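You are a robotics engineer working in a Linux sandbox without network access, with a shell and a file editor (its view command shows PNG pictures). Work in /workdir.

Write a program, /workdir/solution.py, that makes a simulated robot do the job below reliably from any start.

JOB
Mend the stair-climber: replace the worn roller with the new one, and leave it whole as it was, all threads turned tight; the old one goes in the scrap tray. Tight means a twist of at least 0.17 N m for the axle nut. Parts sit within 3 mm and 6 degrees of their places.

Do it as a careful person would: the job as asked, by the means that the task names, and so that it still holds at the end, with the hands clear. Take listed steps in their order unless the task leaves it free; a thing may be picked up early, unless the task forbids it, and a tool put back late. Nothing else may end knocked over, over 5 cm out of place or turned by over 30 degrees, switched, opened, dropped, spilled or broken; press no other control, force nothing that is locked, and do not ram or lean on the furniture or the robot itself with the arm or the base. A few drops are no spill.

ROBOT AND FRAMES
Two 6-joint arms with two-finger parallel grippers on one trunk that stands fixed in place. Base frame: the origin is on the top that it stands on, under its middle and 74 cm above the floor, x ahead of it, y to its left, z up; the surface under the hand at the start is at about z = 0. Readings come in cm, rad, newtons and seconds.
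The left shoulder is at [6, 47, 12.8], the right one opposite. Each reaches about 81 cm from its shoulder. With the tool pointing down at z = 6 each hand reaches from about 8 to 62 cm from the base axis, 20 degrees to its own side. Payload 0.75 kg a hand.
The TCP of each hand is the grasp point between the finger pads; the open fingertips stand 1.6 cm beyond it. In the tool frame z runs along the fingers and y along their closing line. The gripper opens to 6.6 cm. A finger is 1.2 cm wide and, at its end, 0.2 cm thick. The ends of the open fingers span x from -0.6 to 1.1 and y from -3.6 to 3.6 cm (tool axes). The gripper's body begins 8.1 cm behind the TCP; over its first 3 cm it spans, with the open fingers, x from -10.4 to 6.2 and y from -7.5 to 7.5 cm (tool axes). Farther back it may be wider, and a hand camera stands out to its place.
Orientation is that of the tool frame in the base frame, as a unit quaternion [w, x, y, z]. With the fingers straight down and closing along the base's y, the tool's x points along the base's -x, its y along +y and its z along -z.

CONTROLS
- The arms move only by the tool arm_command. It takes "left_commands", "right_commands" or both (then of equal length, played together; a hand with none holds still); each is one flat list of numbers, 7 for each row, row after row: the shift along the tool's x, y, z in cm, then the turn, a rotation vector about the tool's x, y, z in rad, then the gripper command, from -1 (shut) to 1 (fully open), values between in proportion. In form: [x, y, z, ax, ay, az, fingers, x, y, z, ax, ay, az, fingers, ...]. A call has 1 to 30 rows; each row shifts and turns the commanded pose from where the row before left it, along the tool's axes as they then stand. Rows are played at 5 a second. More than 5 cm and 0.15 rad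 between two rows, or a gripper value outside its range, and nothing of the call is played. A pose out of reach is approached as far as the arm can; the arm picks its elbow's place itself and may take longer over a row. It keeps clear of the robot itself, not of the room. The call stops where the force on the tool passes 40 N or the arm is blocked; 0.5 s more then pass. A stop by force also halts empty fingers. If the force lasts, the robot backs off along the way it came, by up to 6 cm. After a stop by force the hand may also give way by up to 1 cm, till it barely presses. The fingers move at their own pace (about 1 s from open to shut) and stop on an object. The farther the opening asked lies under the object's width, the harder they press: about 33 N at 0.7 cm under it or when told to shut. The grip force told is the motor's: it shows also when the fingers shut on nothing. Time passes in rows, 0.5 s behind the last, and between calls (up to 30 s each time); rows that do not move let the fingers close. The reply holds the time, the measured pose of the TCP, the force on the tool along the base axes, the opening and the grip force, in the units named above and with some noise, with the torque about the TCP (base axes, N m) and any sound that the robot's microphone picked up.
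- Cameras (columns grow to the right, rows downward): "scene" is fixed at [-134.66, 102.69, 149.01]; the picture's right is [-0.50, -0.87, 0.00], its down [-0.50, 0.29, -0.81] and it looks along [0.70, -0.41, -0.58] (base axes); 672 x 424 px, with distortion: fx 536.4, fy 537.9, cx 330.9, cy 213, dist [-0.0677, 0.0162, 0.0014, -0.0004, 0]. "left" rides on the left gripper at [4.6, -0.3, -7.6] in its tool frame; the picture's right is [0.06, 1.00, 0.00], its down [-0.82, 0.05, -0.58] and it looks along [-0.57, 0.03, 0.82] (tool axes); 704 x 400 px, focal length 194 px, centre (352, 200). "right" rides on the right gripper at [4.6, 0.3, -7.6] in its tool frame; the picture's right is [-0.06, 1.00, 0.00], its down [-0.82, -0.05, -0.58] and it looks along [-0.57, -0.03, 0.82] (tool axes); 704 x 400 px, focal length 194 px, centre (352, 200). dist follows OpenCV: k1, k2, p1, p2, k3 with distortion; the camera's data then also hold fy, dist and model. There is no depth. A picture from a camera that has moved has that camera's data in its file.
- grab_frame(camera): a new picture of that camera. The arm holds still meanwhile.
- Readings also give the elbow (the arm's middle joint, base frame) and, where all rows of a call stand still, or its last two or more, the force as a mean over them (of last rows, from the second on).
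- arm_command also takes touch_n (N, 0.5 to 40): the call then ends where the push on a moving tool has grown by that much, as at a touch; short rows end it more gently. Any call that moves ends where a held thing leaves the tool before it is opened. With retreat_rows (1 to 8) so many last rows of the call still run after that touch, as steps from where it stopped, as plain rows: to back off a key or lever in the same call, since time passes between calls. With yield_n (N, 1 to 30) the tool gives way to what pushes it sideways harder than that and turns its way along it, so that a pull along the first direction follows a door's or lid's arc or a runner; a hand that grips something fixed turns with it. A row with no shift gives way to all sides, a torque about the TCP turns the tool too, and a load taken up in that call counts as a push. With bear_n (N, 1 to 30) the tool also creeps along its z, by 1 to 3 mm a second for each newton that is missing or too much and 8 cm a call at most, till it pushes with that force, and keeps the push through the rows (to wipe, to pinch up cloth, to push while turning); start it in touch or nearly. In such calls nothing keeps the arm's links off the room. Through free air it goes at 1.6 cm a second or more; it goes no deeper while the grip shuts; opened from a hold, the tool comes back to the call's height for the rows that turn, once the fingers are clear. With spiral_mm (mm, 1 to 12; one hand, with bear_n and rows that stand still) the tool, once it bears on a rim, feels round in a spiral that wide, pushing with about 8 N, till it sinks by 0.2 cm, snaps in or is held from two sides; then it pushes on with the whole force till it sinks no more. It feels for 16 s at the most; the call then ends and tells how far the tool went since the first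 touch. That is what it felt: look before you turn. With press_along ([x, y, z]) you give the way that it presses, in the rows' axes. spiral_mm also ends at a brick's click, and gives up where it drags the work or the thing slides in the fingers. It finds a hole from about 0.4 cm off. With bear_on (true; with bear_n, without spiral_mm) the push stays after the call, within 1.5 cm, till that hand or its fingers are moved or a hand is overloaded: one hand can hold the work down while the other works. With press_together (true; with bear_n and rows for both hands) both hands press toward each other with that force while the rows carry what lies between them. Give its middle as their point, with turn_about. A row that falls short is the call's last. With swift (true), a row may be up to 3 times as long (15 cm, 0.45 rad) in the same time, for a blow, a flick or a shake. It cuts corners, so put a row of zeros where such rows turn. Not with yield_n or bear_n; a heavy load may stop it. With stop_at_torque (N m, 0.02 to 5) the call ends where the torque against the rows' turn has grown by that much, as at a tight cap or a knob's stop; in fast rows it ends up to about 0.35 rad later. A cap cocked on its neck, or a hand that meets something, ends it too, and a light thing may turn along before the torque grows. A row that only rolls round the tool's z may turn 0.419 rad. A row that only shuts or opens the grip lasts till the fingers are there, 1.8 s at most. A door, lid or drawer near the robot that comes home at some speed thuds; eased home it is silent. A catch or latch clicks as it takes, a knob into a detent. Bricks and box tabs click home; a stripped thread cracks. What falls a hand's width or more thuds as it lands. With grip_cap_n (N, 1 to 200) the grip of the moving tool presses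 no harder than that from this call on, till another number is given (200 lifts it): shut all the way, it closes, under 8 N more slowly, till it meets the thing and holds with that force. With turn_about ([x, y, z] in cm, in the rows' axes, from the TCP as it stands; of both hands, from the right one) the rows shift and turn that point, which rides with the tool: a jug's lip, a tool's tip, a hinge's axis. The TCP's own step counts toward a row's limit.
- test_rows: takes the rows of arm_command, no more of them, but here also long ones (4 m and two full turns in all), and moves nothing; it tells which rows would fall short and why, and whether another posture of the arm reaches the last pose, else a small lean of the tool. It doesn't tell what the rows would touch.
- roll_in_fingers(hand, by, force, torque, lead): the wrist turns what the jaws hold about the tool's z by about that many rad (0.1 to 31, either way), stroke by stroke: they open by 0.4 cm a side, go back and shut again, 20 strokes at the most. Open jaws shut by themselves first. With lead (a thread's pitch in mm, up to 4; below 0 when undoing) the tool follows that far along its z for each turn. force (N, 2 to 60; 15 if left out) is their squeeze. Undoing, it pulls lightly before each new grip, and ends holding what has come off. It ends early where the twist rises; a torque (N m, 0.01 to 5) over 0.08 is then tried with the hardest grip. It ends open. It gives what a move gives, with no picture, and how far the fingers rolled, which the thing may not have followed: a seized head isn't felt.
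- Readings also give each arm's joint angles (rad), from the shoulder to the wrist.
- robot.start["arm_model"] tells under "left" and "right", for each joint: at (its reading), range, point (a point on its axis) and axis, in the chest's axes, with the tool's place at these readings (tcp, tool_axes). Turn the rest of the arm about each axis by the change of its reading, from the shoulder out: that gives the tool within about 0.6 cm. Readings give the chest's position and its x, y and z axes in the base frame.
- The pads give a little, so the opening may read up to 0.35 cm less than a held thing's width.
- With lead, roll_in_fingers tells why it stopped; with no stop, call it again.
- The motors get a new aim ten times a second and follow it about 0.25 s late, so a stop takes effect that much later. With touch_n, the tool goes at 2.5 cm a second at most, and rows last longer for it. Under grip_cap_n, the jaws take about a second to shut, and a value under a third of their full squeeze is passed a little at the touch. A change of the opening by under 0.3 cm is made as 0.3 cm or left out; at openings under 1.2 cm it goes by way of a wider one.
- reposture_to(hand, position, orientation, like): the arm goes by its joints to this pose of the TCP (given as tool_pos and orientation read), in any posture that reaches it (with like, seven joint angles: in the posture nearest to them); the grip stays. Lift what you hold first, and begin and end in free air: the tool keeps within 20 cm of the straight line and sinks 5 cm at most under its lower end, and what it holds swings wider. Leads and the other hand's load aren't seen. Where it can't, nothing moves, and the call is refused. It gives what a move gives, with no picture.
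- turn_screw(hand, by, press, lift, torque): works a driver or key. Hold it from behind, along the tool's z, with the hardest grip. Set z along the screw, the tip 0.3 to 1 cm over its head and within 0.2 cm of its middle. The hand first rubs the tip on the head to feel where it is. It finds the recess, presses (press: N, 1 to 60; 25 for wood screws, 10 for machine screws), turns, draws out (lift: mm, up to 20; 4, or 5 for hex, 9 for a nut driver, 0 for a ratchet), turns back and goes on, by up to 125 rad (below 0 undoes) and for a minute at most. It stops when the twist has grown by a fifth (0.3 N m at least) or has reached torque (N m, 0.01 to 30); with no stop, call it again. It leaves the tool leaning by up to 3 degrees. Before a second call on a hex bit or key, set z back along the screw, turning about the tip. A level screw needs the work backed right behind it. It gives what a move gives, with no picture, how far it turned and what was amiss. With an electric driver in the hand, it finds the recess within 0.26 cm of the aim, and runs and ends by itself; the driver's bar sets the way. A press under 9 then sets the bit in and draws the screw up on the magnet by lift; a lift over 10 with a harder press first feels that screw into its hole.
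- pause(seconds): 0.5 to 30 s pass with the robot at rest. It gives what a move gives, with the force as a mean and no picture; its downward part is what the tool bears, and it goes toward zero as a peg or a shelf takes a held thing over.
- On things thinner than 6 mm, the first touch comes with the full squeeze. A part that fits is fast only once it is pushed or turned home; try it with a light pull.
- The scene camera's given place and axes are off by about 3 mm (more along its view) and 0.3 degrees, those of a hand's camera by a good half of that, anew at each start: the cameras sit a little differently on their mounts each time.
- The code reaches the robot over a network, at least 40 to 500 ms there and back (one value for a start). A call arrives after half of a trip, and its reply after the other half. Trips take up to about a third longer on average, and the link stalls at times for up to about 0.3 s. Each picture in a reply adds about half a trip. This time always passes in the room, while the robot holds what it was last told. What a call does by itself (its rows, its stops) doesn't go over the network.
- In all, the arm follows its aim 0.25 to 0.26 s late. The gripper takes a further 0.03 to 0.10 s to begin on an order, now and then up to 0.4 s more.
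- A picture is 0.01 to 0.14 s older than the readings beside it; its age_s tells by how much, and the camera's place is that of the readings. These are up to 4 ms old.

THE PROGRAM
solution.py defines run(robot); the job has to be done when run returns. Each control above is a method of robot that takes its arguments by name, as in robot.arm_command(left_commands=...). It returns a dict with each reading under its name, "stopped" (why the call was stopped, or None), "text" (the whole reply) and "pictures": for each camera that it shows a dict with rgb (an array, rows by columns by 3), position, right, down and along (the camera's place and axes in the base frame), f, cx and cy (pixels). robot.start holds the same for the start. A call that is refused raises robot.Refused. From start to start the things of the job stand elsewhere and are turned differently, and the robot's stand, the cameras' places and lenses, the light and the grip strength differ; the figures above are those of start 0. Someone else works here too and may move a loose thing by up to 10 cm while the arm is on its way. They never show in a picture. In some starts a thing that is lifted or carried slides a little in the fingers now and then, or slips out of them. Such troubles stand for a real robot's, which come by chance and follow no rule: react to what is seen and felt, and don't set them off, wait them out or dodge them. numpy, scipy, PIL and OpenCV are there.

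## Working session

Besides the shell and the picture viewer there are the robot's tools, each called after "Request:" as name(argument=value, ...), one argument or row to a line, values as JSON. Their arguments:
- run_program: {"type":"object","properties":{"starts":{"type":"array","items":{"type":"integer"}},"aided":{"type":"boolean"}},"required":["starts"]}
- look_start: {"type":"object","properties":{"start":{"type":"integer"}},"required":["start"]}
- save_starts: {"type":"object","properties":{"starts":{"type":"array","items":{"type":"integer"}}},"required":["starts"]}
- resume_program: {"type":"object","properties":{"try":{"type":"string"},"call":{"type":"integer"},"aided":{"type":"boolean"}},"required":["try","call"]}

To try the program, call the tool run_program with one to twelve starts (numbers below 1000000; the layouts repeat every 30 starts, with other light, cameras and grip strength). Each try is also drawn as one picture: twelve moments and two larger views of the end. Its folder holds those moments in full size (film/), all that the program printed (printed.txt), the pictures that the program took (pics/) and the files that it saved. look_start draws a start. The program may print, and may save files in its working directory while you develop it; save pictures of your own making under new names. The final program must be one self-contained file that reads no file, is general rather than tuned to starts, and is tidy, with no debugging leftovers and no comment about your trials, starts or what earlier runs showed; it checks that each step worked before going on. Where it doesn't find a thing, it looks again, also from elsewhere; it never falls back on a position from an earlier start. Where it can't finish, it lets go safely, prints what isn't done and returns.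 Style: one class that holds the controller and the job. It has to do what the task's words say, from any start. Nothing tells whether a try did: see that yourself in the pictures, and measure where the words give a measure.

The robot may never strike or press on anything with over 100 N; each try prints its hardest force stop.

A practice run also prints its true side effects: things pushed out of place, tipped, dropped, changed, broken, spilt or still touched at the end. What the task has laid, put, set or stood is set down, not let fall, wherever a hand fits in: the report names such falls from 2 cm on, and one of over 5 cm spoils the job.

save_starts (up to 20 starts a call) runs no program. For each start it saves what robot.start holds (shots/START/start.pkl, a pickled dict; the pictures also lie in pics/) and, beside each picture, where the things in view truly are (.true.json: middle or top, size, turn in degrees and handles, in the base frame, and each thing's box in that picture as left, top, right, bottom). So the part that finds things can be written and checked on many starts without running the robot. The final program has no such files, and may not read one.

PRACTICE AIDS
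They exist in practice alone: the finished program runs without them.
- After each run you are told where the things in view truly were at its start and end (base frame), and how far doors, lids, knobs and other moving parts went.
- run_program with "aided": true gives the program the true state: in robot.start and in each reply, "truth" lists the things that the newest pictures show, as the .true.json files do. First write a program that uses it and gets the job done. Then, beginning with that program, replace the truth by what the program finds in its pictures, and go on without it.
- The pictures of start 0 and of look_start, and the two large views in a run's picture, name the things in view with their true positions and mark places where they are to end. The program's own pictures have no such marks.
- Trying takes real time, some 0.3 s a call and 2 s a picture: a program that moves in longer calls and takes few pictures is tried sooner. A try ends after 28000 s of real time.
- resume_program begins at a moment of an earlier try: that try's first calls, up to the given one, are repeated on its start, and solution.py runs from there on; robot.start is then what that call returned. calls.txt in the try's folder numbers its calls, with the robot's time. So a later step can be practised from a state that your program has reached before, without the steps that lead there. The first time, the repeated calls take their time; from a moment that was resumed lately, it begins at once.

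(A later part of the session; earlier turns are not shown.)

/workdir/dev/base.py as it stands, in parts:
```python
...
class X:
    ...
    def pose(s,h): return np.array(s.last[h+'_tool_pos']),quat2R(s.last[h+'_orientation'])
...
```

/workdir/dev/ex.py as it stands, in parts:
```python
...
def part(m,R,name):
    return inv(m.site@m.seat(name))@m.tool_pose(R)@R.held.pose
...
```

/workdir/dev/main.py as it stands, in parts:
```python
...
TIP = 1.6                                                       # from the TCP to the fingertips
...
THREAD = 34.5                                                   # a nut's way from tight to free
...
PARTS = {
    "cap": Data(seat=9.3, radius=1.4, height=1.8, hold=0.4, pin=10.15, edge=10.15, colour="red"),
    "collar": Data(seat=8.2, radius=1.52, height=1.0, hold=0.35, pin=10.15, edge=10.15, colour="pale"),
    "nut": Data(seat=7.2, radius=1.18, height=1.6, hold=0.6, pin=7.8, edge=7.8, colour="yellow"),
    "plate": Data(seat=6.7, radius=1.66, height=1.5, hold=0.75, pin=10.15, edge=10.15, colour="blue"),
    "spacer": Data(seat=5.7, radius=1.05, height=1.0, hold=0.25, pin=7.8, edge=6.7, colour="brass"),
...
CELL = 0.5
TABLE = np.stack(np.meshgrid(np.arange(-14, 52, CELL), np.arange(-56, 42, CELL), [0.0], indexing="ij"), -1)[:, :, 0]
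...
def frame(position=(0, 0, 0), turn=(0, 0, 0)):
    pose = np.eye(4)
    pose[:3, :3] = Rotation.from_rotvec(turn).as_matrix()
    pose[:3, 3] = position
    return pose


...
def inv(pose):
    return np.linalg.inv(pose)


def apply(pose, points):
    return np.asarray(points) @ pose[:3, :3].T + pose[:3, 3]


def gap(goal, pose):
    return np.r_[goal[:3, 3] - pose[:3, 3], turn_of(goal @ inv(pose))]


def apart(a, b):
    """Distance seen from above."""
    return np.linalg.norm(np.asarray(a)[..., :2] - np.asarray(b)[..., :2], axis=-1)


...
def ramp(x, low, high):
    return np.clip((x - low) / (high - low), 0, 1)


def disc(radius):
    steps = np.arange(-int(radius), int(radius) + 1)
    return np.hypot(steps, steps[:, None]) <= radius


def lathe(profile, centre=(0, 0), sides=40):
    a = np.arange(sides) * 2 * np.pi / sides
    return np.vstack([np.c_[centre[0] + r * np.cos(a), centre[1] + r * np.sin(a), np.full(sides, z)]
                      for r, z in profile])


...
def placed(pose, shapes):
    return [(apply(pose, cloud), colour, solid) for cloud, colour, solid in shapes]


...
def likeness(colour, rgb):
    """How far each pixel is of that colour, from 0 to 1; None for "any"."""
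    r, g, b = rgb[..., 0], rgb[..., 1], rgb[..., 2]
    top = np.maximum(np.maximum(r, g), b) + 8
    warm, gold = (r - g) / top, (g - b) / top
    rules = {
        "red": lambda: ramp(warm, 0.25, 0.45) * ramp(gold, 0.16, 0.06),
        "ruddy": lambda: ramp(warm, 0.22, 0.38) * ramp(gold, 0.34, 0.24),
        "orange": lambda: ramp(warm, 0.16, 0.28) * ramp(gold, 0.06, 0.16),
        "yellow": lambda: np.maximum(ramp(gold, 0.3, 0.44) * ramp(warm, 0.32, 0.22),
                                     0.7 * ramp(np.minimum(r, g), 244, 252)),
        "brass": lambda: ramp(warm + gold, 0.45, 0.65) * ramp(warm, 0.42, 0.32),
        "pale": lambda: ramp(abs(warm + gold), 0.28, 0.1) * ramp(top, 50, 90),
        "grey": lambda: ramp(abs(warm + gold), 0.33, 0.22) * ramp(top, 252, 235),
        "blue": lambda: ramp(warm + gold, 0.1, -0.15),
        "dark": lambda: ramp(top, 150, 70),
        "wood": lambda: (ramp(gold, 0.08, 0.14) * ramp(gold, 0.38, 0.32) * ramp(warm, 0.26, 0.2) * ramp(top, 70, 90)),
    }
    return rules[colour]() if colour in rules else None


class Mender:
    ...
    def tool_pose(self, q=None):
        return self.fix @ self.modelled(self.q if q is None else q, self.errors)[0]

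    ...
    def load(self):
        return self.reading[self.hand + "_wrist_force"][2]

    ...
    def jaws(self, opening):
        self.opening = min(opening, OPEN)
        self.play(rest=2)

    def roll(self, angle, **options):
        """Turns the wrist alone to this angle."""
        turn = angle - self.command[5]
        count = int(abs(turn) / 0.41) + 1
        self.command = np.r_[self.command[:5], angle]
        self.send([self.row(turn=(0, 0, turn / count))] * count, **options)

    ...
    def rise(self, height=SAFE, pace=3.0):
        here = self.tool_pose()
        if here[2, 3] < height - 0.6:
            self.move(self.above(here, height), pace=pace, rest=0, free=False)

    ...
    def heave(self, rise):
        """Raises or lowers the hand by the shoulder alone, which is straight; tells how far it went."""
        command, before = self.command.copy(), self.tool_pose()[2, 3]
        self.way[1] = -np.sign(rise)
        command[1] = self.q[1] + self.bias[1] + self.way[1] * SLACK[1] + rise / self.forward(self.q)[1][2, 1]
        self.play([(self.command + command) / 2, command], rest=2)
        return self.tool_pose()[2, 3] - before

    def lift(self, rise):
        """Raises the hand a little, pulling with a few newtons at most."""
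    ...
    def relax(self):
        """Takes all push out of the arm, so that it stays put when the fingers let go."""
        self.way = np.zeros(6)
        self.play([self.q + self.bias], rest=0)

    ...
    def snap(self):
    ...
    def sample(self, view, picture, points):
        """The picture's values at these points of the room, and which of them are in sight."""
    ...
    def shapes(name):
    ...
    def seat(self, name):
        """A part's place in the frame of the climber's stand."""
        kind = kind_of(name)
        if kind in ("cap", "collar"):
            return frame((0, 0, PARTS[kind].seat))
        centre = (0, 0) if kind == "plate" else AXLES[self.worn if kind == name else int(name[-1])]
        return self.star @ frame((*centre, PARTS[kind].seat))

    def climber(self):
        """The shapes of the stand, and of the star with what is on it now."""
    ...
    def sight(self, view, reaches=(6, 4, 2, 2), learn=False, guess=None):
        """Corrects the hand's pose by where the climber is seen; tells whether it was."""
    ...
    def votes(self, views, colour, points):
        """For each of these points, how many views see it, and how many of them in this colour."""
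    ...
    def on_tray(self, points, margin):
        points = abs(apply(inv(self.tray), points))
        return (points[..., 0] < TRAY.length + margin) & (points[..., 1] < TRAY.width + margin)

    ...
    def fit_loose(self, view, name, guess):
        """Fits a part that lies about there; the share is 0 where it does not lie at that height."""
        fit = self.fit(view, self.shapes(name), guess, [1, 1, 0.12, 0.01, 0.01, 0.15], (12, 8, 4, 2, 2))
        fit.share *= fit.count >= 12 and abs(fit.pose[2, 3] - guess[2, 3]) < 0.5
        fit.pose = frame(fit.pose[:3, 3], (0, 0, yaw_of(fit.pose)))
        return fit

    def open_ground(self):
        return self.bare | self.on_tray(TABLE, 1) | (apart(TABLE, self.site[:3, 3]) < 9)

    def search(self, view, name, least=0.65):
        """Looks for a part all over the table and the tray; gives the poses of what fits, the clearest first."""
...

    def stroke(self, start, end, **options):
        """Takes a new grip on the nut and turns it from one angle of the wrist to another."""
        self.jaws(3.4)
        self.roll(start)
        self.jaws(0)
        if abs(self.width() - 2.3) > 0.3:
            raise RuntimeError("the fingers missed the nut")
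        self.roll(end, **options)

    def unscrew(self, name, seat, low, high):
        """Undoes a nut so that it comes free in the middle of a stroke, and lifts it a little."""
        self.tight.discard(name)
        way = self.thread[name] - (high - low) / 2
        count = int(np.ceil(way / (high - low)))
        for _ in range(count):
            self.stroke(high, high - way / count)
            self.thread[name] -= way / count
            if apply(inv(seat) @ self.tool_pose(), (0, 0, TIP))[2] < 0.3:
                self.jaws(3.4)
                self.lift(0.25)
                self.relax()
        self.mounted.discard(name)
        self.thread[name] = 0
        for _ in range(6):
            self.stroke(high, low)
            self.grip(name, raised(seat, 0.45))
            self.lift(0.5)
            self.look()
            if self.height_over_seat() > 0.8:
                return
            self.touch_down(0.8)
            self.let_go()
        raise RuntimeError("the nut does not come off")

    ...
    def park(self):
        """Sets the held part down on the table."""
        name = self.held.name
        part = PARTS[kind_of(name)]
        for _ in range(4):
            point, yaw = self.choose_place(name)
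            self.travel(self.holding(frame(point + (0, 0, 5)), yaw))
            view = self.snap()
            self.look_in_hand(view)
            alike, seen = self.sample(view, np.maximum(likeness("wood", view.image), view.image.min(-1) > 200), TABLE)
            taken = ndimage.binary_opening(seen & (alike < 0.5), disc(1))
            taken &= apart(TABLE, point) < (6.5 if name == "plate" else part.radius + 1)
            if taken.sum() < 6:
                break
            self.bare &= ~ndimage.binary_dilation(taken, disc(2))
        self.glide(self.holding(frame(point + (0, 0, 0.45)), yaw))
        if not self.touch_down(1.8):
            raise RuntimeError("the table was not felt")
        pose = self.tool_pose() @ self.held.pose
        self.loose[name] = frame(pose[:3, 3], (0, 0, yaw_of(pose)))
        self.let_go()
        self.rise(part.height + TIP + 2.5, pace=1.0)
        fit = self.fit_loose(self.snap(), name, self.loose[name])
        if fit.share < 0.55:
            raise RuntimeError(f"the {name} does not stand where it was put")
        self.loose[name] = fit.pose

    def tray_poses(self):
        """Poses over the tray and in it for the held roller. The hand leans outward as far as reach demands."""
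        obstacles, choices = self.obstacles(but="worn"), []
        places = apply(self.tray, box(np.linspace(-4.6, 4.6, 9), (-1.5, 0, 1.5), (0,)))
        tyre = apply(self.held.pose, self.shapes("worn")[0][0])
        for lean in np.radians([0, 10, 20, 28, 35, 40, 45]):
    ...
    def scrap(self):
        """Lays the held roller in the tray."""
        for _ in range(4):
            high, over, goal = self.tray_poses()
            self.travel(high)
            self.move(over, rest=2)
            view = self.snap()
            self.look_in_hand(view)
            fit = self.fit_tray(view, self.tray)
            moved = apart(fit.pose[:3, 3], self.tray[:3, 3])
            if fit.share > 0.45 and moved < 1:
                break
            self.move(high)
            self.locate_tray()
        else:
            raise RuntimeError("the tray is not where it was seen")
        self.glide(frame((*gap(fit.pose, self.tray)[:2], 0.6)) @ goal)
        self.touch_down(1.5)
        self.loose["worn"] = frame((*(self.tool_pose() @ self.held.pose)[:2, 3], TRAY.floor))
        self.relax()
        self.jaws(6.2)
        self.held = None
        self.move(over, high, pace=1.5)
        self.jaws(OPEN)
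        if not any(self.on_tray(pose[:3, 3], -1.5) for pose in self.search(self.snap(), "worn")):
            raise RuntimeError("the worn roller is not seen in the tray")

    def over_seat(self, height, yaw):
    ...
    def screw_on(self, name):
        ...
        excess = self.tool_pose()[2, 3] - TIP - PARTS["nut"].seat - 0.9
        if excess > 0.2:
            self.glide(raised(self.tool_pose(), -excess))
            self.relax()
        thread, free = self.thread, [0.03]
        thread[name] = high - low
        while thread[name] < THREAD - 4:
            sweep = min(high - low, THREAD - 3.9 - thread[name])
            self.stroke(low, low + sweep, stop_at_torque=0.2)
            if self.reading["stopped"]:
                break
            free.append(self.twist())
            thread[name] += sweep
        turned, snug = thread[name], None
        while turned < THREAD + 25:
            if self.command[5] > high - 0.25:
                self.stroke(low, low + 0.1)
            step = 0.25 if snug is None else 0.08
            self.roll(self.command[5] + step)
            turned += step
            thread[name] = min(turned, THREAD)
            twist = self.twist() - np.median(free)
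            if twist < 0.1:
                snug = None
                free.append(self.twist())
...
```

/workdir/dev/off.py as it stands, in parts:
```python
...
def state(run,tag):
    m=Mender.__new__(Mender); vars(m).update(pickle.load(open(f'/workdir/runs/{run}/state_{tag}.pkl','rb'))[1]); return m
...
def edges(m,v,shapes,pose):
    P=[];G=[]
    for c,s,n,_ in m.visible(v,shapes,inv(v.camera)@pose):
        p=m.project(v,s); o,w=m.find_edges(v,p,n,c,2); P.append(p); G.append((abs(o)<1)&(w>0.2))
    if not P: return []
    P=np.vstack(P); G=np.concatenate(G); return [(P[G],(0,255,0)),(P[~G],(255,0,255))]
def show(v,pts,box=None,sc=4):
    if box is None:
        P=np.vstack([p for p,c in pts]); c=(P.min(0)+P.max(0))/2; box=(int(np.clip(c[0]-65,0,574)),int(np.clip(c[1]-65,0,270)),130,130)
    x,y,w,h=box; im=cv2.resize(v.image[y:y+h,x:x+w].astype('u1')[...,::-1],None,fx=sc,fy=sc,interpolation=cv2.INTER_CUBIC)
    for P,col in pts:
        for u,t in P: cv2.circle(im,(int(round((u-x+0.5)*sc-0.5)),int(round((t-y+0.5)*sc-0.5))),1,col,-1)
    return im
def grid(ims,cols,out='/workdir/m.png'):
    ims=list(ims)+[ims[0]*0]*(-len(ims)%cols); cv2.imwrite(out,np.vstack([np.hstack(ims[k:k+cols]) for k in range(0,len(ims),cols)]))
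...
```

```bash
cd /workdir/dev && cp main.py main_v9b.py && python - <<'EOF'
s=open('main.py').read()
def rep(a,b,n=1):
    global s
    assert s.count(a)==n,(a,s.count(a))
    s=s.replace(a,b)
rep('''    def stroke(self, start, end, **options):
        """Takes a new grip on the nut and turns it from one angle of the wrist to another."""
        self.jaws(3.4)
        self.roll(start)
''','''    def stroke(self, name, start, end, **options):
        """Takes a new grip on a nut, clear of the plate, and turns it from one angle of the wrist to another."""
        self.jaws(3.4)
        height = apply(inv(self.site @ self.seat(name)) @ self.tool_pose(), (0, 0, TIP))[2]
        if height < 0.45:
            self.lift(0.25)
            self.relax()
        elif height > 1.5 - 0.4 * self.thread[name] / THREAD:
            self.heave(-0.35)
            self.relax()
        self.roll(start)
''')
rep('''        self.tight.discard(name)
        way = self.thread[name] - (high - low) / 2
        count = int(np.ceil(way / (high - low)))
        for _ in range(count):
            self.stroke(high, high - way / count)
            self.thread[name] -= way / count
            if apply(inv(seat) @ self.tool_pose(), (0, 0, TIP))[2] < 0.3:
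                self.jaws(3.4)
                self.lift(0.25)
                self.relax()
''','''        self.tight.discard(name)
        self.relax()
        way = self.thread[name] - (high - low) / 2
        count = int(np.ceil(way / (high - low)))
        for _ in range(count):
            self.stroke(name, high, high - way / count)
            self.thread[name] -= way / count
''')
rep("self.stroke(high, low)","self.stroke(name, high, low)")
rep("self.stroke(low, low + sweep, stop_at_torque=0.2)","self.stroke(name, low, low + sweep, stop_at_torque=0.2)")
rep("self.stroke(low, low + 0.1)","self.stroke(name, low, low + 0.1)")
open('main.py','w').write(s)
EOF
cat > t34.py <<'EOF'
import re,glob,sys,numpy as np
U=[];S=[]
for d in sorted(sum([glob.glob(f'/workdir/runs/{r}_*') for r in sys.argv[1:]],[])):
    for l in open(d+'/raw.txt'):
        m=re.search(r'jaws<stroke<(\w+) tip \[([^\]]*)\].*lag \[([^\]]*)\].* w ([\d.]+)',l)
        if m and float(m[4])>3:
            (U if m[1]=='unscrew' else S).append((float(m[2].split()[2])-7.2,float(m[3].split()[1])))
for n,A in (('unscrew',U),('screw',S)):
    A=np.array(A); print(n,len(A),np.percentile(A[:,0],[0,1,5,25,50,75,95,99,100]).round(2),np.percentile(A[:,1],[0,5,50,95,100]))
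EOF
python t34.py 025 026
```

```text
unscrew 253 [0.42 0.44 0.46 0.52 0.62 0.85 1.37 1.63 1.77] [-31.  -21.4  -3.    7.   12. ]
screw 191 [0.34 0.39 0.73 0.84 0.95 1.05 1.18 1.29 1.38] [-18. -15.  -7.   2.   4.]
```

```bash
cd /workdir/dev && python - <<'EOF'
s=open('main.py').read()
def rep(a,b,n=1):
    global s
    assert s.count(a)==n,(a,s.count(a))
    s=s.replace(a,b)
rep('''        self.rise(part.height + TIP + 2.5, pace=1.0)
        fit = self.fit_loose(self.snap(), name, self.loose[name])
        if fit.share < 0.55:
            raise RuntimeError(f"the {name} does not stand where it was put")
        self.loose[name] = fit.pose
''','''        self.rise(part.height + TIP + 2.5, pace=1.0)
        self.check_put(name)

    def check_put(self, name):
        view = self.snap()
        fit = self.fit_loose(view, name, self.loose[name])
        found = [fit.pose] if fit.share > 0.55 else self.search(view, name)
        if not found or apart(found[0][:3, 3], self.loose[name][:3, 3]) > 2.5:
            raise RuntimeError(f"the {name} does not stand where it was put")
        self.loose[name] = found[0]
''')
rep('''        if not any(self.on_tray(pose[:3, 3], -1.5) for pose in self.search(self.snap(), "worn")):
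            raise RuntimeError("the worn roller is not seen in the tray")
''','''        self.check_put("worn")
''')
open('main.py','w').write(s)
EOF
cat t33.py; cat t24.py; cat t29.py
```

```text
from off import *
ims=[]
for run,n in (('026_start42',377),('026_start46',378),('026_start52',370),('025_start35',391)):
    m,v,d=load(run,n); m.walls=m.mast=None
    g=m.loose['worn']; f=m.fit_loose(v,'worn',g)
    print(run,g[:3,3],f.pose[:3,3],round(f.share,2),f.count,[p[:3,3] for p in m.search(v,'worn',0.2)])
    im=cv2.imread(f'/workdir/runs/{run}/v/{n:04d}.png'); ims.append(im)
grid(ims,2)
from off import *
run=sys.argv[1]; ims=[]
for n in sys.argv[2:]:
    im=cv2.imread(f'/workdir/runs/{run}/v/{int(n):04d}.png'); cv2.putText(im,n,(5,20),0,0.7,(255,0,255),2); ims.append(im)
grid(ims,2)
from off import *
import time
L=pickle.load(open('/workdir/dev/layouts.pkl','rb')); ims=[]
class Rb: pass
def replay(run):
    s=int(run.split('start')[1]); fs=[int(f[-8:-4]) for f in sorted(glob.glob(f'/workdir/runs/{run}/v/*.pkl'))]
    rb=Rb(); rb.start=pickle.load(open(f'/workdir/shots/{s%30}/start.pkl','rb')); m=Mender(rb); m.use_arm('right')
    m0=load(run,fs[9])[0]; m.chain=m0.chain; m.errors=m0.errors; m.mount=m0.mount; m.given_mount=m0.given_mount
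    views=[load(run,n)[1] for n in fs[:9]]; ok=[]
    for v in views:
        if int(run[:3])<=24: v.image=m.balance(v.image)
    for v in views[:2]:
        m.errors=np.zeros(8); m.fix=np.eye(4); m.star=np.eye(4); ok.append(int(m.find_climber(v) and m.worn==2))
    m.errors=m0.errors; m.site=m0.site; m.worn=2; m.fix=np.eye(4); m.star=np.eye(4)
    for v in views: v.camera=m.modelled(v.q,m.errors)[0]@m.mount
    m.map_table(views); ok.append(int(m.find_tray(views)))
    return s,m,views,ok
if __name__=='__main__':
  seen=set()
  for d in sorted(sum([glob.glob(f'/workdir/runs/{a}*') for a in sys.argv[1:]],[])):
    run=d.split('/')[-1]
    if run[4:] in seen: continue
    seen.add(run[4:]); t=time.time(); s,m,views,ok=replay(run); T=L[s%30]
    off=m.site[:2,3]-np.array(T['inner star plate']['centre'][:2])+(1.3,0)
    print(s,ok,(WOOD*m.wood[1]/m.wood)[[0,2]],end=' ')
    if not ok[2]: print('no tray'); continue
    m.raise_walls(); found=[p for v in views[::-1] for p in m.search(v,'roller')]
    print('roller',[round(float(apart(p[:3,3],off+T['roller']['centre'][:2])),1) for p in found],end=' ')
    if not found: print(); continue
    m.loose['roller']=found[0]; m.bare|=apart(TABLE,found[0][:3,3])<4.5; m.raise_walls()
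    m.plate_place=m.choose_place('plate')[0]; marks=[]
    for name in TAKE_OFF[:-1]:
        m.mounted.remove(name); p,y=m.choose_place(name); m.loose[name]=frame(p); marks.append((p,6.5 if name=='plate' else 1.4,y))
    m.mounted.remove('worn')
    H=[m.choose_hold(n,m.loose[n][:3,3],m.obstacles(but=n),(0,0.25,-0.25,0.45,-0.45)) for n in PUT_ON]
    print('holds',' '.join(f'{h.room:.1f}'+(f'/{h.lean}' if h.lean else '') for h in H),round(time.time()-t))
    marks.append((found[0][:3,3],2.8,H[0].yaw)); ims.append(topview(m,marks,1))
    pickle.dump({k:v for k,v in vars(m).items() if k not in('robot','reading')},open(f'/tmp/m{s}.pkl','wb'))
  grid(ims,7,f'/workdir/m{"" if "021" in sys.argv else "2"}.png')
```

```bash
cd /workdir && grep -v "held " runs/026_start49/log.txt | sed -n '/STATE take_offspacer/,$p' | cut -c1-190 | head -50; ls runs/026_start49/v | grep png | awk -F. '$1>350 && $1<420' | tr '\n' ' '
```

```text
[344] STATE take_offspacer real 1185 clock 590.8
[353] straddle (worn,[ 15.01 -14.93   3.7 ],1.06,_) -> [ 15.03 -14.97   3.7 ] tip [-2.33 -4.57  4.26] ax [-0.4 -0.7] j6 0.21 lag [ 5  8  4 10  4  2] F [2.1, 2.6, 4.7] Tz 0.04 w 6.57
[354] grip (worn,[ 15.03 -14.97   3.7 ]) -> None tip [-2.35 -4.59  4.19] ax [-0.4 -0.9] j6 0.22 lag [ 4  6  4 10  3  2] F [-1.6, -4.8, 1.8] Tz -0.03 w 5.36 PART [ 1.  -0.5  0. ] [0. 0.]
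[357] tray_poses () -> ([18.69 10.96 15.  ],[18.91 11.99  7.53],[18.99 12.33  3.03]) 
[361] recover () -> None 
[364] on_pin (worn) -> None 
[394] locate (worn) -> None 
[402] straddle (worn,[ 24.79 -26.94  -0.  ],1.08,_) -> [ 24.72 -26.72  -0.1 ] tip [  7.33 -16.18   0.56] ax [-0.1  0. ] j6 -0.26 lag [ 4 13  2 -8  7 10] F [1.2, 0.8, 4.0] Tz 0.02 w 6.59
[403] grip (worn,[ 24.72 -26.72  -0.1 ]) -> None tip [  7.29 -16.14   0.54] ax [ 0.2 -0. ] j6 -0.25 lag [ 0 14  0 -3 10  0] F [0.8, 0.8, 6.7] Tz 0.0 w 5.47
[406] tray_poses () -> ([18.65 10.87 15.  ],[18.88 11.89  7.59],[18.95 12.23  3.09]) 
[416] touch_down (1.50) -> True tip [ 1.06 23.53  1.08] ax [2.  9.3] j6 0.00 lag [-2  5 20 12 -3 -6] F [0.5, 5.0, 7.4] Tz -0.01 w 5.42
[421]   X scrap () RuntimeError('the worn roller is not seen in the tray')
[421]   X take_off (worn,True) RuntimeError('the worn roller is not seen in the tray')
[421] recover () -> None 
[424] on_pin (worn) -> None 
[456]   X locate (worn) RuntimeError('the worn is not to be seen')
[456]   X take_off (worn,True) RuntimeError('the worn is not to be seen')
[456] recover () -> None 
[459] on_pin (worn) -> None 
[498]   X locate (worn) RuntimeError('the worn is not to be seen')
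[498]   X take_off (worn,True) RuntimeError('the worn is not to be seen')
[498] recover () -> None 
[501] on_pin (worn) -> None 
[533]   X locate (worn) RuntimeError('the worn is not to be seen')
[533]   X take_off (worn,True) RuntimeError('the worn is not to be seen')
[533] recover () -> None 
[536] on_pin (worn) -> None 
[575]   X locate (worn) RuntimeError('the worn is not to be seen')
[575]   X take_off (worn,True) RuntimeError('the worn is not to be seen')
0353.png 0357.png 0364.png 0368.png 0370.png 0373.png 0375.png 0377.png 0379.png 0381.png 0383.png 0386.png 0388.png 0390.png 0392.png 0394.png 0397.png 0402.png 0406.png 0410.png 
```

```bash
cd /workdir/dev && python t24.py 026_start49 364 368 370 373 375 377 379 381 && sed -n 355,362p ../runs/026_start49/calls.txt | cut -c1-200; grep -E '^\[(357|358|359|360|361)\]' ../runs/026_start49/raw.txt | cut -c1-200
```

```text
355 610.9 s arm_command
356 611.9 s arm_command
357 612.1 s grab_frame
358 614.1 s arm_command
359 616.9 s arm_command
360 617.9 s arm_command
361 619.3 s arm_command
362 621.7 s arm_command
[357]    fit look_in_hand 0.78 118 d [-0.2 -0.4 -0.6] [-0.  -0.1 -0.3]
[357]    fit sight 0.76 121 d [ 0.2 -0.9 -1.4] [-1.   0.1  0.3]
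[358] 614.1 move<rise<travel tip [-2.57 -4.78 13.24] ax [-0.4 -0.1] j6 0.22 lag [  1 -20 -13  11  11  -3] F [0.4, 0.3, -6.6] Tz -0.04 w 5.36 PART [-1.9 -2.3 89.9] [-0.2 -0.7]
[359] 616.9 move<travel<scrap tip [ 0.39 15.55 12.94] ax [1.7 6.6] j6 0.04 lag [-3 -7  1 13  3 -7] F [0.2, 3.8, 0.8] Tz -0.03 w 0.0
[360] 617.9 relax<recover<persist tip [ 0.39 15.54 12.94] ax [1.7 6.6] j6 0.04 lag [-3 -7  1 13  2 -7] F [0.5, 4.7, -0.1] Tz -0.03 w 0.0
[361] 619.3 jaws<recover<persist tip [ 0.38 15.52 12.92] ax [1.6 6.6] j6 0.04 lag [-3 -6 -1 13  3 -7] F [1.0, 4.1, 1.2] Tz 0.01 w 1.21
```

View /workdir/m.png

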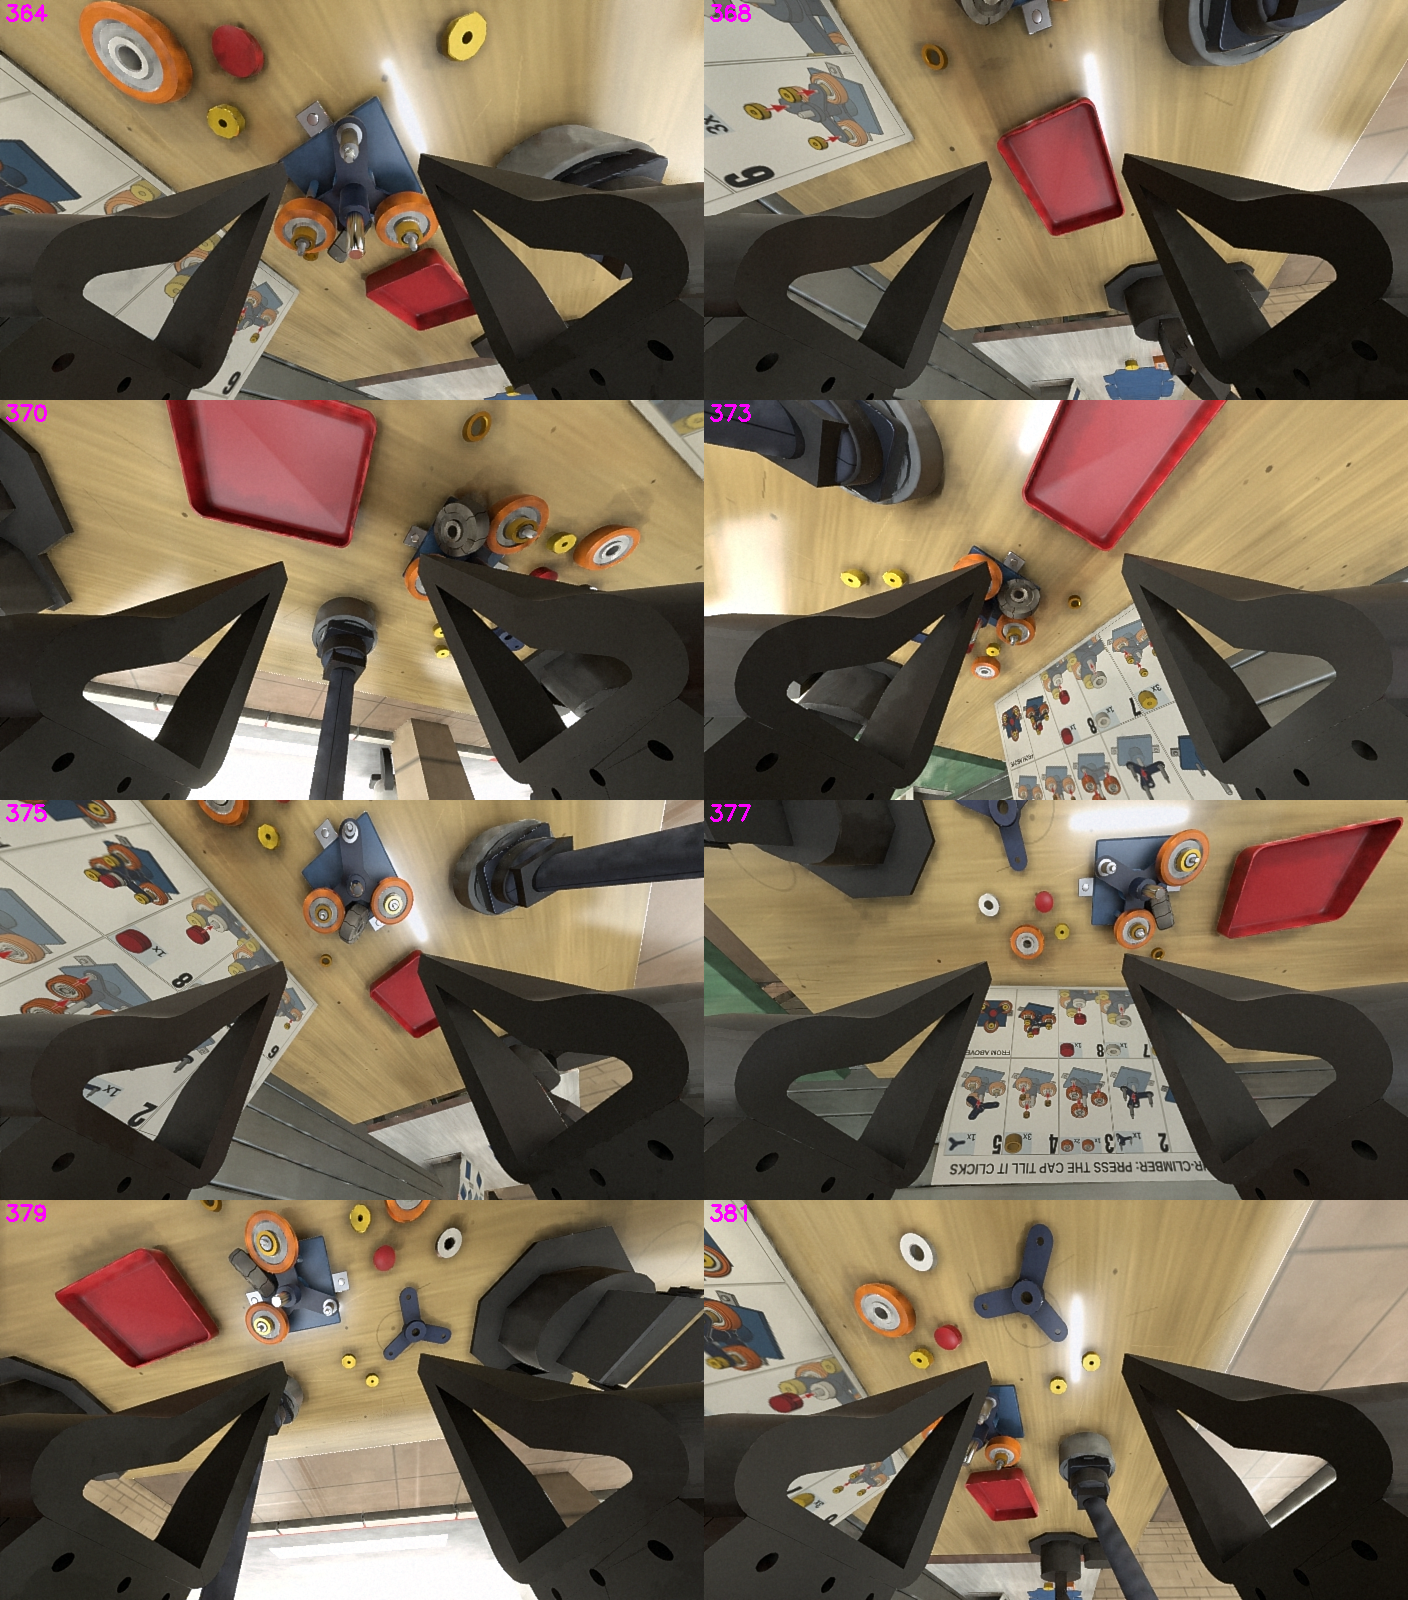

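```bash
cd /workdir/dev
cat > t35.py <<'EOF'
from off import *
import time
run='026_start49'; ns=[364,368,370,373,375,377,379,381,383,386,388,390,392,394]
m=state(run,'take_offspacer'); m.mounted.discard('worn')
views=[]
for n in ns:
    _,v,d=load(run,n); c0=v.camera.copy(); ok=m.sight(v,(12,8,4,2,2)); print(n,ok,gap(v.camera,c0)); views.append(v)
t=time.time()
V=TABLE[:,:,None]+np.arange(0.5,11,CELL)[:,None]*np.array([0,0,1])
s,h=m.votes(views,'grey',V); print(time.time()-t)
F=h/(s+1.0)
pickle.dump((views,F,s),open('/tmp/t35.pkl','wb'))
ims=[cv2.resize((np.clip(F[::-1,::-1,k],0,1)*255).astype('u1')[20:110,40:160],None,fx=3,fy=3,interpolation=0) for k in range(0,16,1)]
grid(ims,4)
EOF
python t35.py
```

```text
364 True [ 0.01  0.09  0.06 -0.    0.   -0.01]
368 False [ 0.  0.  0. -0.  0. -0.]
370 True [ 0.    0.07 -0.02 -0.   -0.01 -0.  ]
373 True [ 0.45 -0.15  0.24  0.01  0.01 -0.  ]
375 True [ 0.15  0.47  0.08 -0.01  0.01  0.  ]
377 True [-0.03  0.19  0.16 -0.    0.    0.  ]
379 True [-0.12  0.2  -0.06 -0.    0.    0.  ]
381 True [-0.32 -0.25  0.28 -0.   -0.    0.  ]
383 True [-0.32 -0.3  -0.1   0.01 -0.01  0.  ]
386 True [-0.13  0.24 -0.12 -0.01 -0.    0.  ]
388 True [-0.19 -0.09  0.48 -0.   -0.01  0.01]
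390 True [-0.05 -0.05  0.1   0.   -0.    0.01]
392 True [-0.28 -0.15 -0.13  0.01 -0.01  0.01]
394 True [-0.55 -0.36  0.69  0.   -0.02 -0.  ]
0.675283670425415
```

View /workdir/m.png

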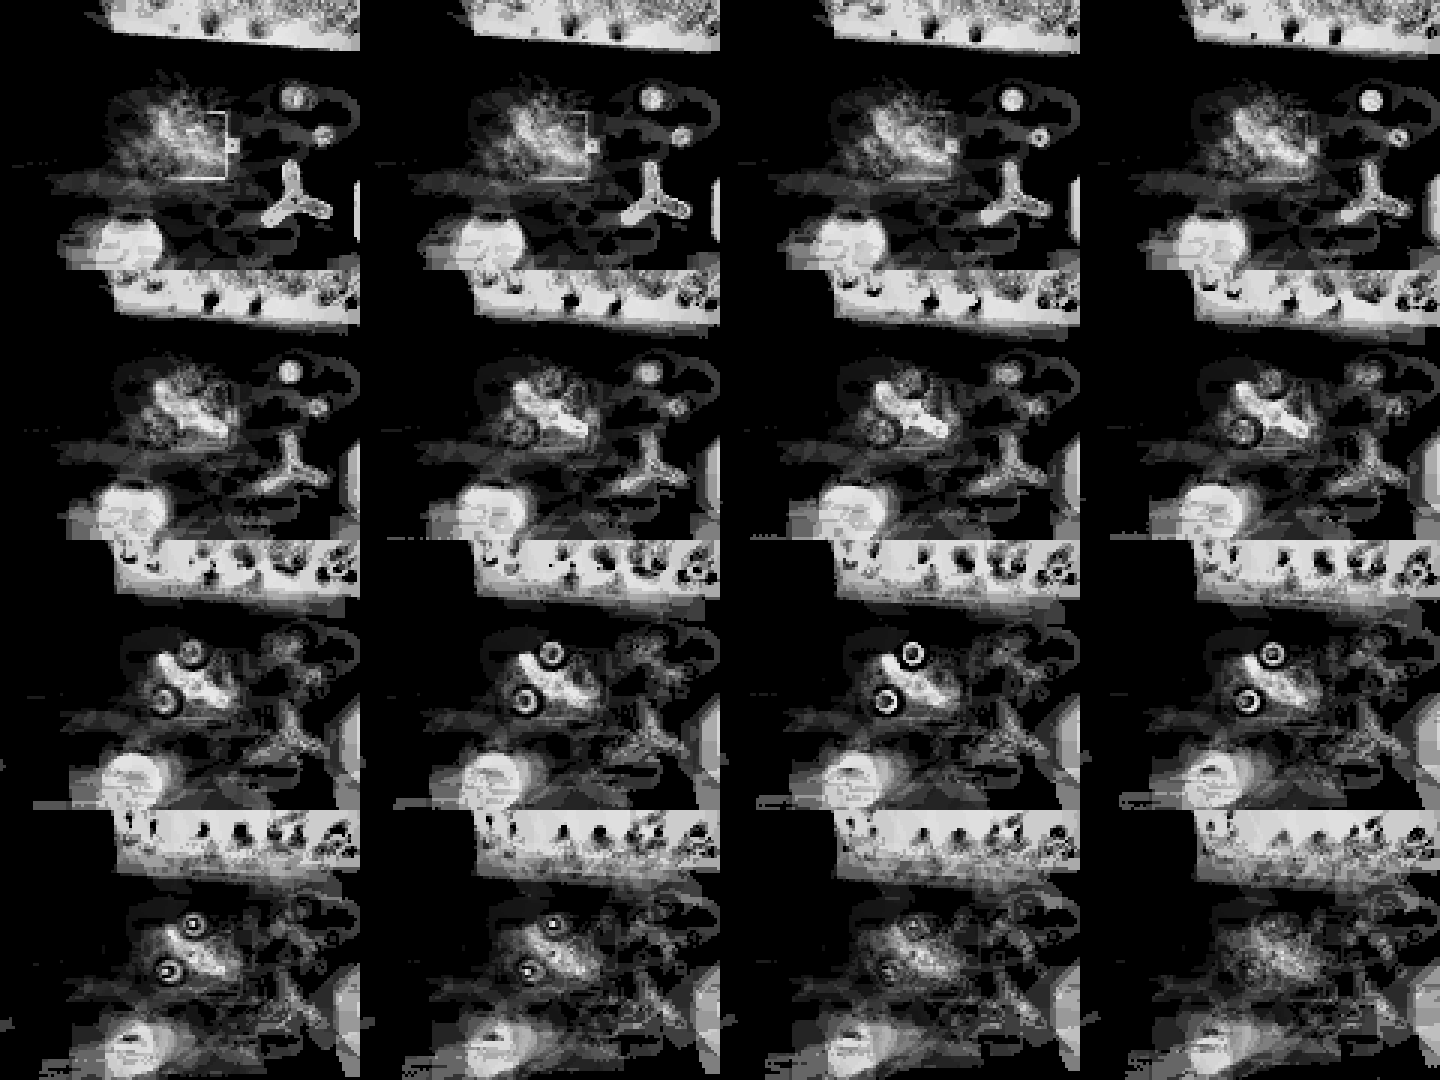

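```bash
cd /workdir/dev && cat > t36.py <<'EOF'
from off import *
# colour statistics of worn tyre vs. navy star over many starts
for d in sorted(glob.glob('/workdir/runs/026_*')+glob.glob('/workdir/runs/025_*')):
    run=d.split('/')[-1]; L=open(d+'/log.txt').read()
    import re
    mm=re.search(r'\[(\d+)\] STATE take_offspacer',L)
    if not mm: continue
    n=min(int(f[-8:-4]) for f in glob.glob(d+'/v/*.pkl') if int(f[-8:-4])>int(mm[1]))
    m,v,_=load(run,n); m.sight(v)
    def col(P):
        p,s=m.sample(v,v.image,P); p=p[s]; top=p.max(1)+8; x=(p[:,0]-p[:,2])/top
        return f'{np.percentile(x,[10,50,90])} {np.median(top):.0f}'
    S=m.site@m.seat('worn')
    print(run[9:],'tyre',col(apply(S,lathe([(2.3,2),(2.1,2)]))),'hub',col(apply(S,lathe([(1.3,2),(1.6,2)]))),'star',col(apply(m.site,lathe([(1.2,5),(0.9,6.7)]))))
EOF
python t36.py
```

```text
10 tyre [0.1  0.14 0.19] 140 hub [0.07 0.11 0.16] 136 star [-0.26 -0.22  0.33] 88
28 tyre [0.06 0.11 0.14] 165 hub [0.03 0.06 0.09] 165 star [-0.3  -0.2   0.22] 100
30 tyre [0.09 0.11 0.13] 86 hub [0.07 0.08 0.1 ] 94 star [-0.3  -0.21  0.34] 58
32 tyre [0.08 0.11 0.13] 128 hub [0.06 0.08 0.1 ] 136 star [-0.3  -0.23  0.27] 70
34 tyre [0.08 0.12 0.15] 106 hub [0.09 0.12 0.15] 107 star [-0.27 -0.17  0.32] 67
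35 tyre [0.09 0.11 0.12] 146 hub [0.08 0.1  0.11] 150 star [-0.35 -0.26  0.26] 82
36 tyre [0.11 0.16 0.19] 116 hub [0.08 0.12 0.16] 122 star [-0.25 -0.16  0.26] 76
37 tyre [0.09 0.13 0.18] 86 hub [0.05 0.09 0.12] 95 star [-0.27 -0.18  0.31] 60
39 tyre [0.1  0.12 0.19] 122 hub [0.08 0.1  0.13] 132 star [-0.27 -0.22  0.27] 76
43 tyre [0.09 0.12 0.14] 128 hub [0.07 0.09 0.1 ] 146 star [-0.28 -0.24  0.33] 72
45 tyre [0.09 0.11 0.14] 93 hub [0.08 0.09 0.11] 95 star [-0.28 -0.16  0.23] 64
10 tyre [0.1  0.15 0.2 ] 123 hub [0.08 0.12 0.16] 120 star [-0.26 -0.21  0.37] 76
40 tyre [0.1  0.12 0.16] 143 hub [0.07 0.1  0.12] 136 star [-0.29 -0.24  0.36] 86
41 tyre [0.09 0.11 0.13] 123 hub [0.08 0.1  0.11] 138 star [-0.26 -0.18  0.25] 78
42 tyre [0.1  0.13 0.15] 118 hub [0.1  0.12 0.14] 130 star [-0.23 -0.16  0.33] 72
44 tyre [0.11 0.17 0.19] 136 hub [0.08 0.11 0.15] 126 star [-0.27 -0.17  0.3 ] 84
46 tyre [0.11 0.13 0.16] 108 hub [0.09 0.11 0.14] 122 star [-0.25 -0.19  0.23] 68
47 tyre [0.1  0.12 0.15] 100 hub [0.09 0.11 0.13] 110 star [-0.26 -0.18  0.36] 68
48 tyre [0.09 0.14 0.17] 134 hub [0.06 0.09 0.13] 138 star [-0.27 -0.2   0.33] 78
49 tyre [0.1  0.15 0.17] 110 hub [0.07 0.09 0.14] 105 star [-0.29 -0.21  0.27] 64
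50 tyre [0.09 0.11 0.12] 138 hub [0.08 0.09 0.11] 144 star [-0.34 -0.23  0.3 ] 78
51 tyre [0.09 0.1  0.11] 123 hub [0.09 0.1  0.11] 132 star [-0.31 -0.2   0.35] 76
52 tyre [0.1  0.13 0.17] 94 hub [0.08 0.1  0.12] 107 star [-0.26 -0.16  0.31] 62
```

```bash
cd /workdir/dev && python - <<'EOF'
s=open('main.py').read()
a='''"grey": lambda: ramp(abs(warm + gold), 0.33, 0.22) * ramp(top, 252, 235),'''
assert a in s
s=s.replace(a,'''"grey": lambda: ramp(abs(warm + gold - 0.11), 0.22, 0.11) * ramp(top, 252, 235),''')
open('main.py','w').write(s)
EOF
cat > t35.py <<'EOF'
from off import *
import time
def guesses(self, views, name):
    space = TABLE[:, :, None] + np.arange(0, 13, CELL)[:, None] * np.array([0, 0, 1])
    sightings, hits = self.votes(views, PARTS[name].colour, space)
    filled = hits / (sightings + 1.0) * (self.open_ground() & (apart(TABLE, (0, 0)) > 5.5))[..., None]
    known = placed(self.site, sum(self.climber(), []))
    known += [s for other, pose in self.loose.items() if other != name for s in placed(pose, self.shapes(other))]
    solid = filled > 0.3
    points = space[solid]
    from scipy.spatial import Delaunay
    inside = np.any([Delaunay(cloud).find_simplex(points) >= 0 for cloud, _, s in known if s], axis=0)
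    filled[solid] *= ~inside
    dense = ndimage.uniform_filter(filled, 9)
    centres = space[dense > 0.6 * dense.max()]
    print(len(centres), dense.max(), space[np.unravel_index(dense.argmax(), dense.shape)])
    ring = lathe([(2.35, -0.5), (2.35, 0.5)], sides=12); shell = lathe([(2.35, -1.8), (3.6, 0), (2.35, 1.8)], sides=8)
    out = []
    for tilt in np.radians(np.arange(0, 91, 15)):
        for a in np.linspace(0, 2 * np.pi, int(1 + 20 * np.sin(tilt)), endpoint=False):
            turn = frame(turn=tilt * np.array([np.cos(a), np.sin(a), 0]))
            def mean(P):
                cells = (centres[:, None] + apply(turn, P) - space[0, 0, 0]) / CELL
                return ndimage.map_coordinates(filled, np.moveaxis(cells, -1, 0), order=1).mean(1)
            score = mean(ring) - 0.5 * mean(shell)
            k = score.argmax()
            out.append((score[k], frame(centres[k]) @ turn))
    out.sort(key=lambda g: -g[0])
    return out, filled
if __name__=='__main__':
    run='026_start49'; ns=[364,368,370,373,375,377,379,381,383,386,388,390,392,394]
    m=state(run,'take_offspacer'); m.mounted.discard('worn')
    views=[]
    for n in ns:
        _,v,d=load(run,n); ok=m.sight(v,(12,8,4,2,2)); views.append(v)
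    print([(t['name'],t['centre'],t['tilt']) for t in d['truth'] if 'worn' in t['name'] or 'inner' in t['name']], m.site[:3,3])
    t=time.time(); G,F=guesses(m,views,'worn'); print(time.time()-t)
    for s,p in G[:6]: print(round(s,2),p[:3,3],p[:3,2],np.degrees(np.arccos(p[2,2])).round())
    ims=[]
    for n,v in zip(ns,views):
        p=G[0][1]
        if (inv(p)@v.camera)[2,3]<0: p=p@frame(turn=(np.pi,0,0))
        p=p@frame((0,0,-1))
        f=m.fit(v,m.shapes('worn'),p,[0.5,0.5,0.5,0.15,0.15,0.01],(8,5,3,2,2))
        print(n,round(f.share,2),f.count,apply(f.pose,(0,0,1)),f.pose[:3,2])
        e=edges(m,v,m.shapes('worn'),f.pose)
        if e: ims.append(show(v,e,sc=2))
    grid(ims,5)
EOF
python t35.py
```

```text
[('inner star plate', [17.8, -10.0, 5.4], 0), ('worn roller', [19.5, -5.9, 3.6], 66)] [ 17.54 -10.42   0.  ]
29869 0.7971650663008687 [-14.  -12.    6.5]
9.104902029037476
0.68 [ 39. -14.   9.] [ 0. -1.  0.] 90.0
0.68 [ 39.  -13.5  10. ] [ 0.   -0.97  0.26] 75.0
0.67 [ 39.  -13.5  10. ] [-0.29 -0.96  0.  ] 90.0
0.67 [ 39.  -13.5  10. ] [-0.15  0.99  0.  ] 90.0
0.67 [ 39.  -13.5  10. ] [-0.3  -0.92  0.26] 75.0
0.66 [ 39.  -13.5  10. ] [0.3  0.92 0.26] 75.0
364 0.0 0 [ 39. -14.   9.] [-0. -1.  0.]
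368 0.0 0 [ 39. -14.   9.] [ 0.  1. -0.]
370 0.0 0 [ 39. -14.   9.] [ 0.  1. -0.]
373 0.25 13 [ 38.67 -14.23   8.73] [ 0.    1.   -0.04]
375 0.79 26 [ 38.82 -13.35   8.78] [ 0.09  1.   -0.03]
377 0.67 22 [ 38.82 -13.41   8.7 ] [ 0.07 -0.99 -0.09]
379 0.0 0 [ 39. -14.   9.] [ 0. -1.  0.]
381 0.0 0 [ 39. -14.   9.] [ 0. -1.  0.]
383 0.0 0 [ 39. -14.   9.] [-0. -1.  0.]
386 0.22 10 [ 38.34 -14.56   8.76] [-0.1   0.99  0.05]
388 0.58 14 [ 38.62 -12.82   9.06] [ 0.13 -0.99 -0.09]
390 0.28 14 [ 39.16 -13.8    9.36] [-0.03  1.   -0.08]
392 0.53 35 [ 39.17 -13.57   9.27] [ 0.02 -1.   -0.08]
394 0.0 0 [ 39. -14.   9.] [-0. -1.  0.]
```

View /workdir/m.png

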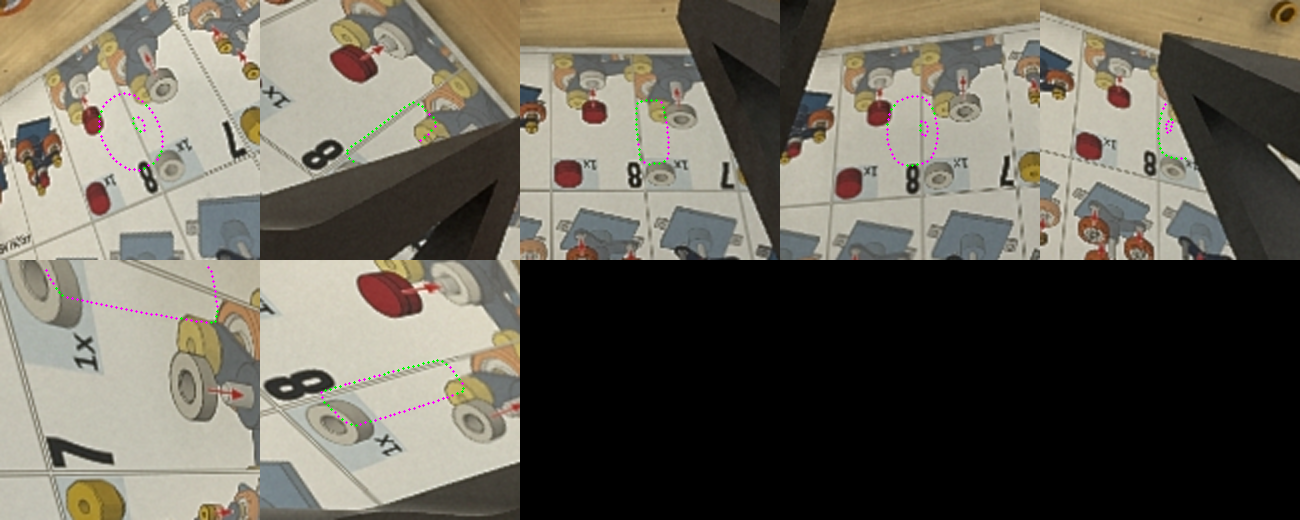

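```bash
cd /workdir/dev && python - <<'EOF'
s=open('t35.py').read()
s=s.replace("hits / (sightings + 1.0) * (self.open_ground() & (apart(TABLE, (0, 0)) > 5.5))[..., None]","hits / (sightings + 1.0)")
s=s.replace("    solid = filled > 0.3\n","    ground = ndimage.binary_erosion(self.open_ground() & (apart(TABLE, (0, 0)) > 5), disc(2))[..., None]\n    solid = (filled > 0.3) & ground\n")
s=s.replace("dense = ndimage.uniform_filter(filled, 9)","dense = (ndimage.uniform_filter(filled, 9) - ndimage.uniform_filter(filled, 21)) * ground")
s=s.replace("0.5 * mean(shell)","mean(shell)")
open('t35.py','w').write(s)
EOF
python t35.py
```

```text
[('inner star plate', [17.8, -10.0, 5.4], 0), ('worn roller', [19.5, -5.9, 3.6], 66)] [ 17.54 -10.42   0.  ]
1113 0.46318758740023536 [38.5 33.5 12.5]
1.2358593940734863
0.47 [20.5 -6.5  3.5] [-0.57  0.78  0.26] 75.0
0.45 [38.5 33.5 11. ] [0.   0.5  0.87] 30.0
0.45 [38.5 33.  12. ] [0. 0. 1.] 0.0
0.43 [20.5 -6.   3.5] [-0.56  0.66  0.5 ] 60.0
0.43 [20.5 -6.5  3.5] [-0.3   0.92  0.26] 75.0
0.42 [35.  34.5 11. ] [0.   0.26 0.97] 15.0
364 0.56 32 [20.28 -6.59  3.42] [ 0.46 -0.82 -0.34]
368 0.93 27 [20.42 -6.27  3.48] [-0.45  0.84  0.3 ]
370 0.88 74 [20.66 -6.26  3.73] [-0.47  0.8   0.36]
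373 0.89 56 [20.62 -6.27  3.75] [-0.44  0.81  0.39]
375 0.79 33 [20.71 -6.41  3.41] [-0.42  0.86  0.27]
377 0.8 35 [20.63 -6.46  3.66] [ 0.4  -0.87 -0.3 ]
379 0.96 53 [20.64 -6.33  3.45] [ 0.43 -0.86 -0.29]
381 0.68 13 [20.35 -6.51  3.45] [ 0.51 -0.81 -0.28]
383 0.0 0 [20.5 -6.5  3.5] [ 0.57 -0.78 -0.26]
386 0.84 49 [20.56 -6.39  3.6 ] [-0.46  0.82  0.35]
388 0.85 39 [20.6  -6.52  3.68] [ 0.47 -0.81 -0.35]
390 0.8 35 [20.6  -6.5   3.68] [ 0.5  -0.84 -0.21]
392 0.67 22 [20.68 -6.43  3.52] [-0.38  0.87  0.32]
394 0.76 28 [20.65 -6.42  3.64] [ 0.56 -0.79 -0.25]
```

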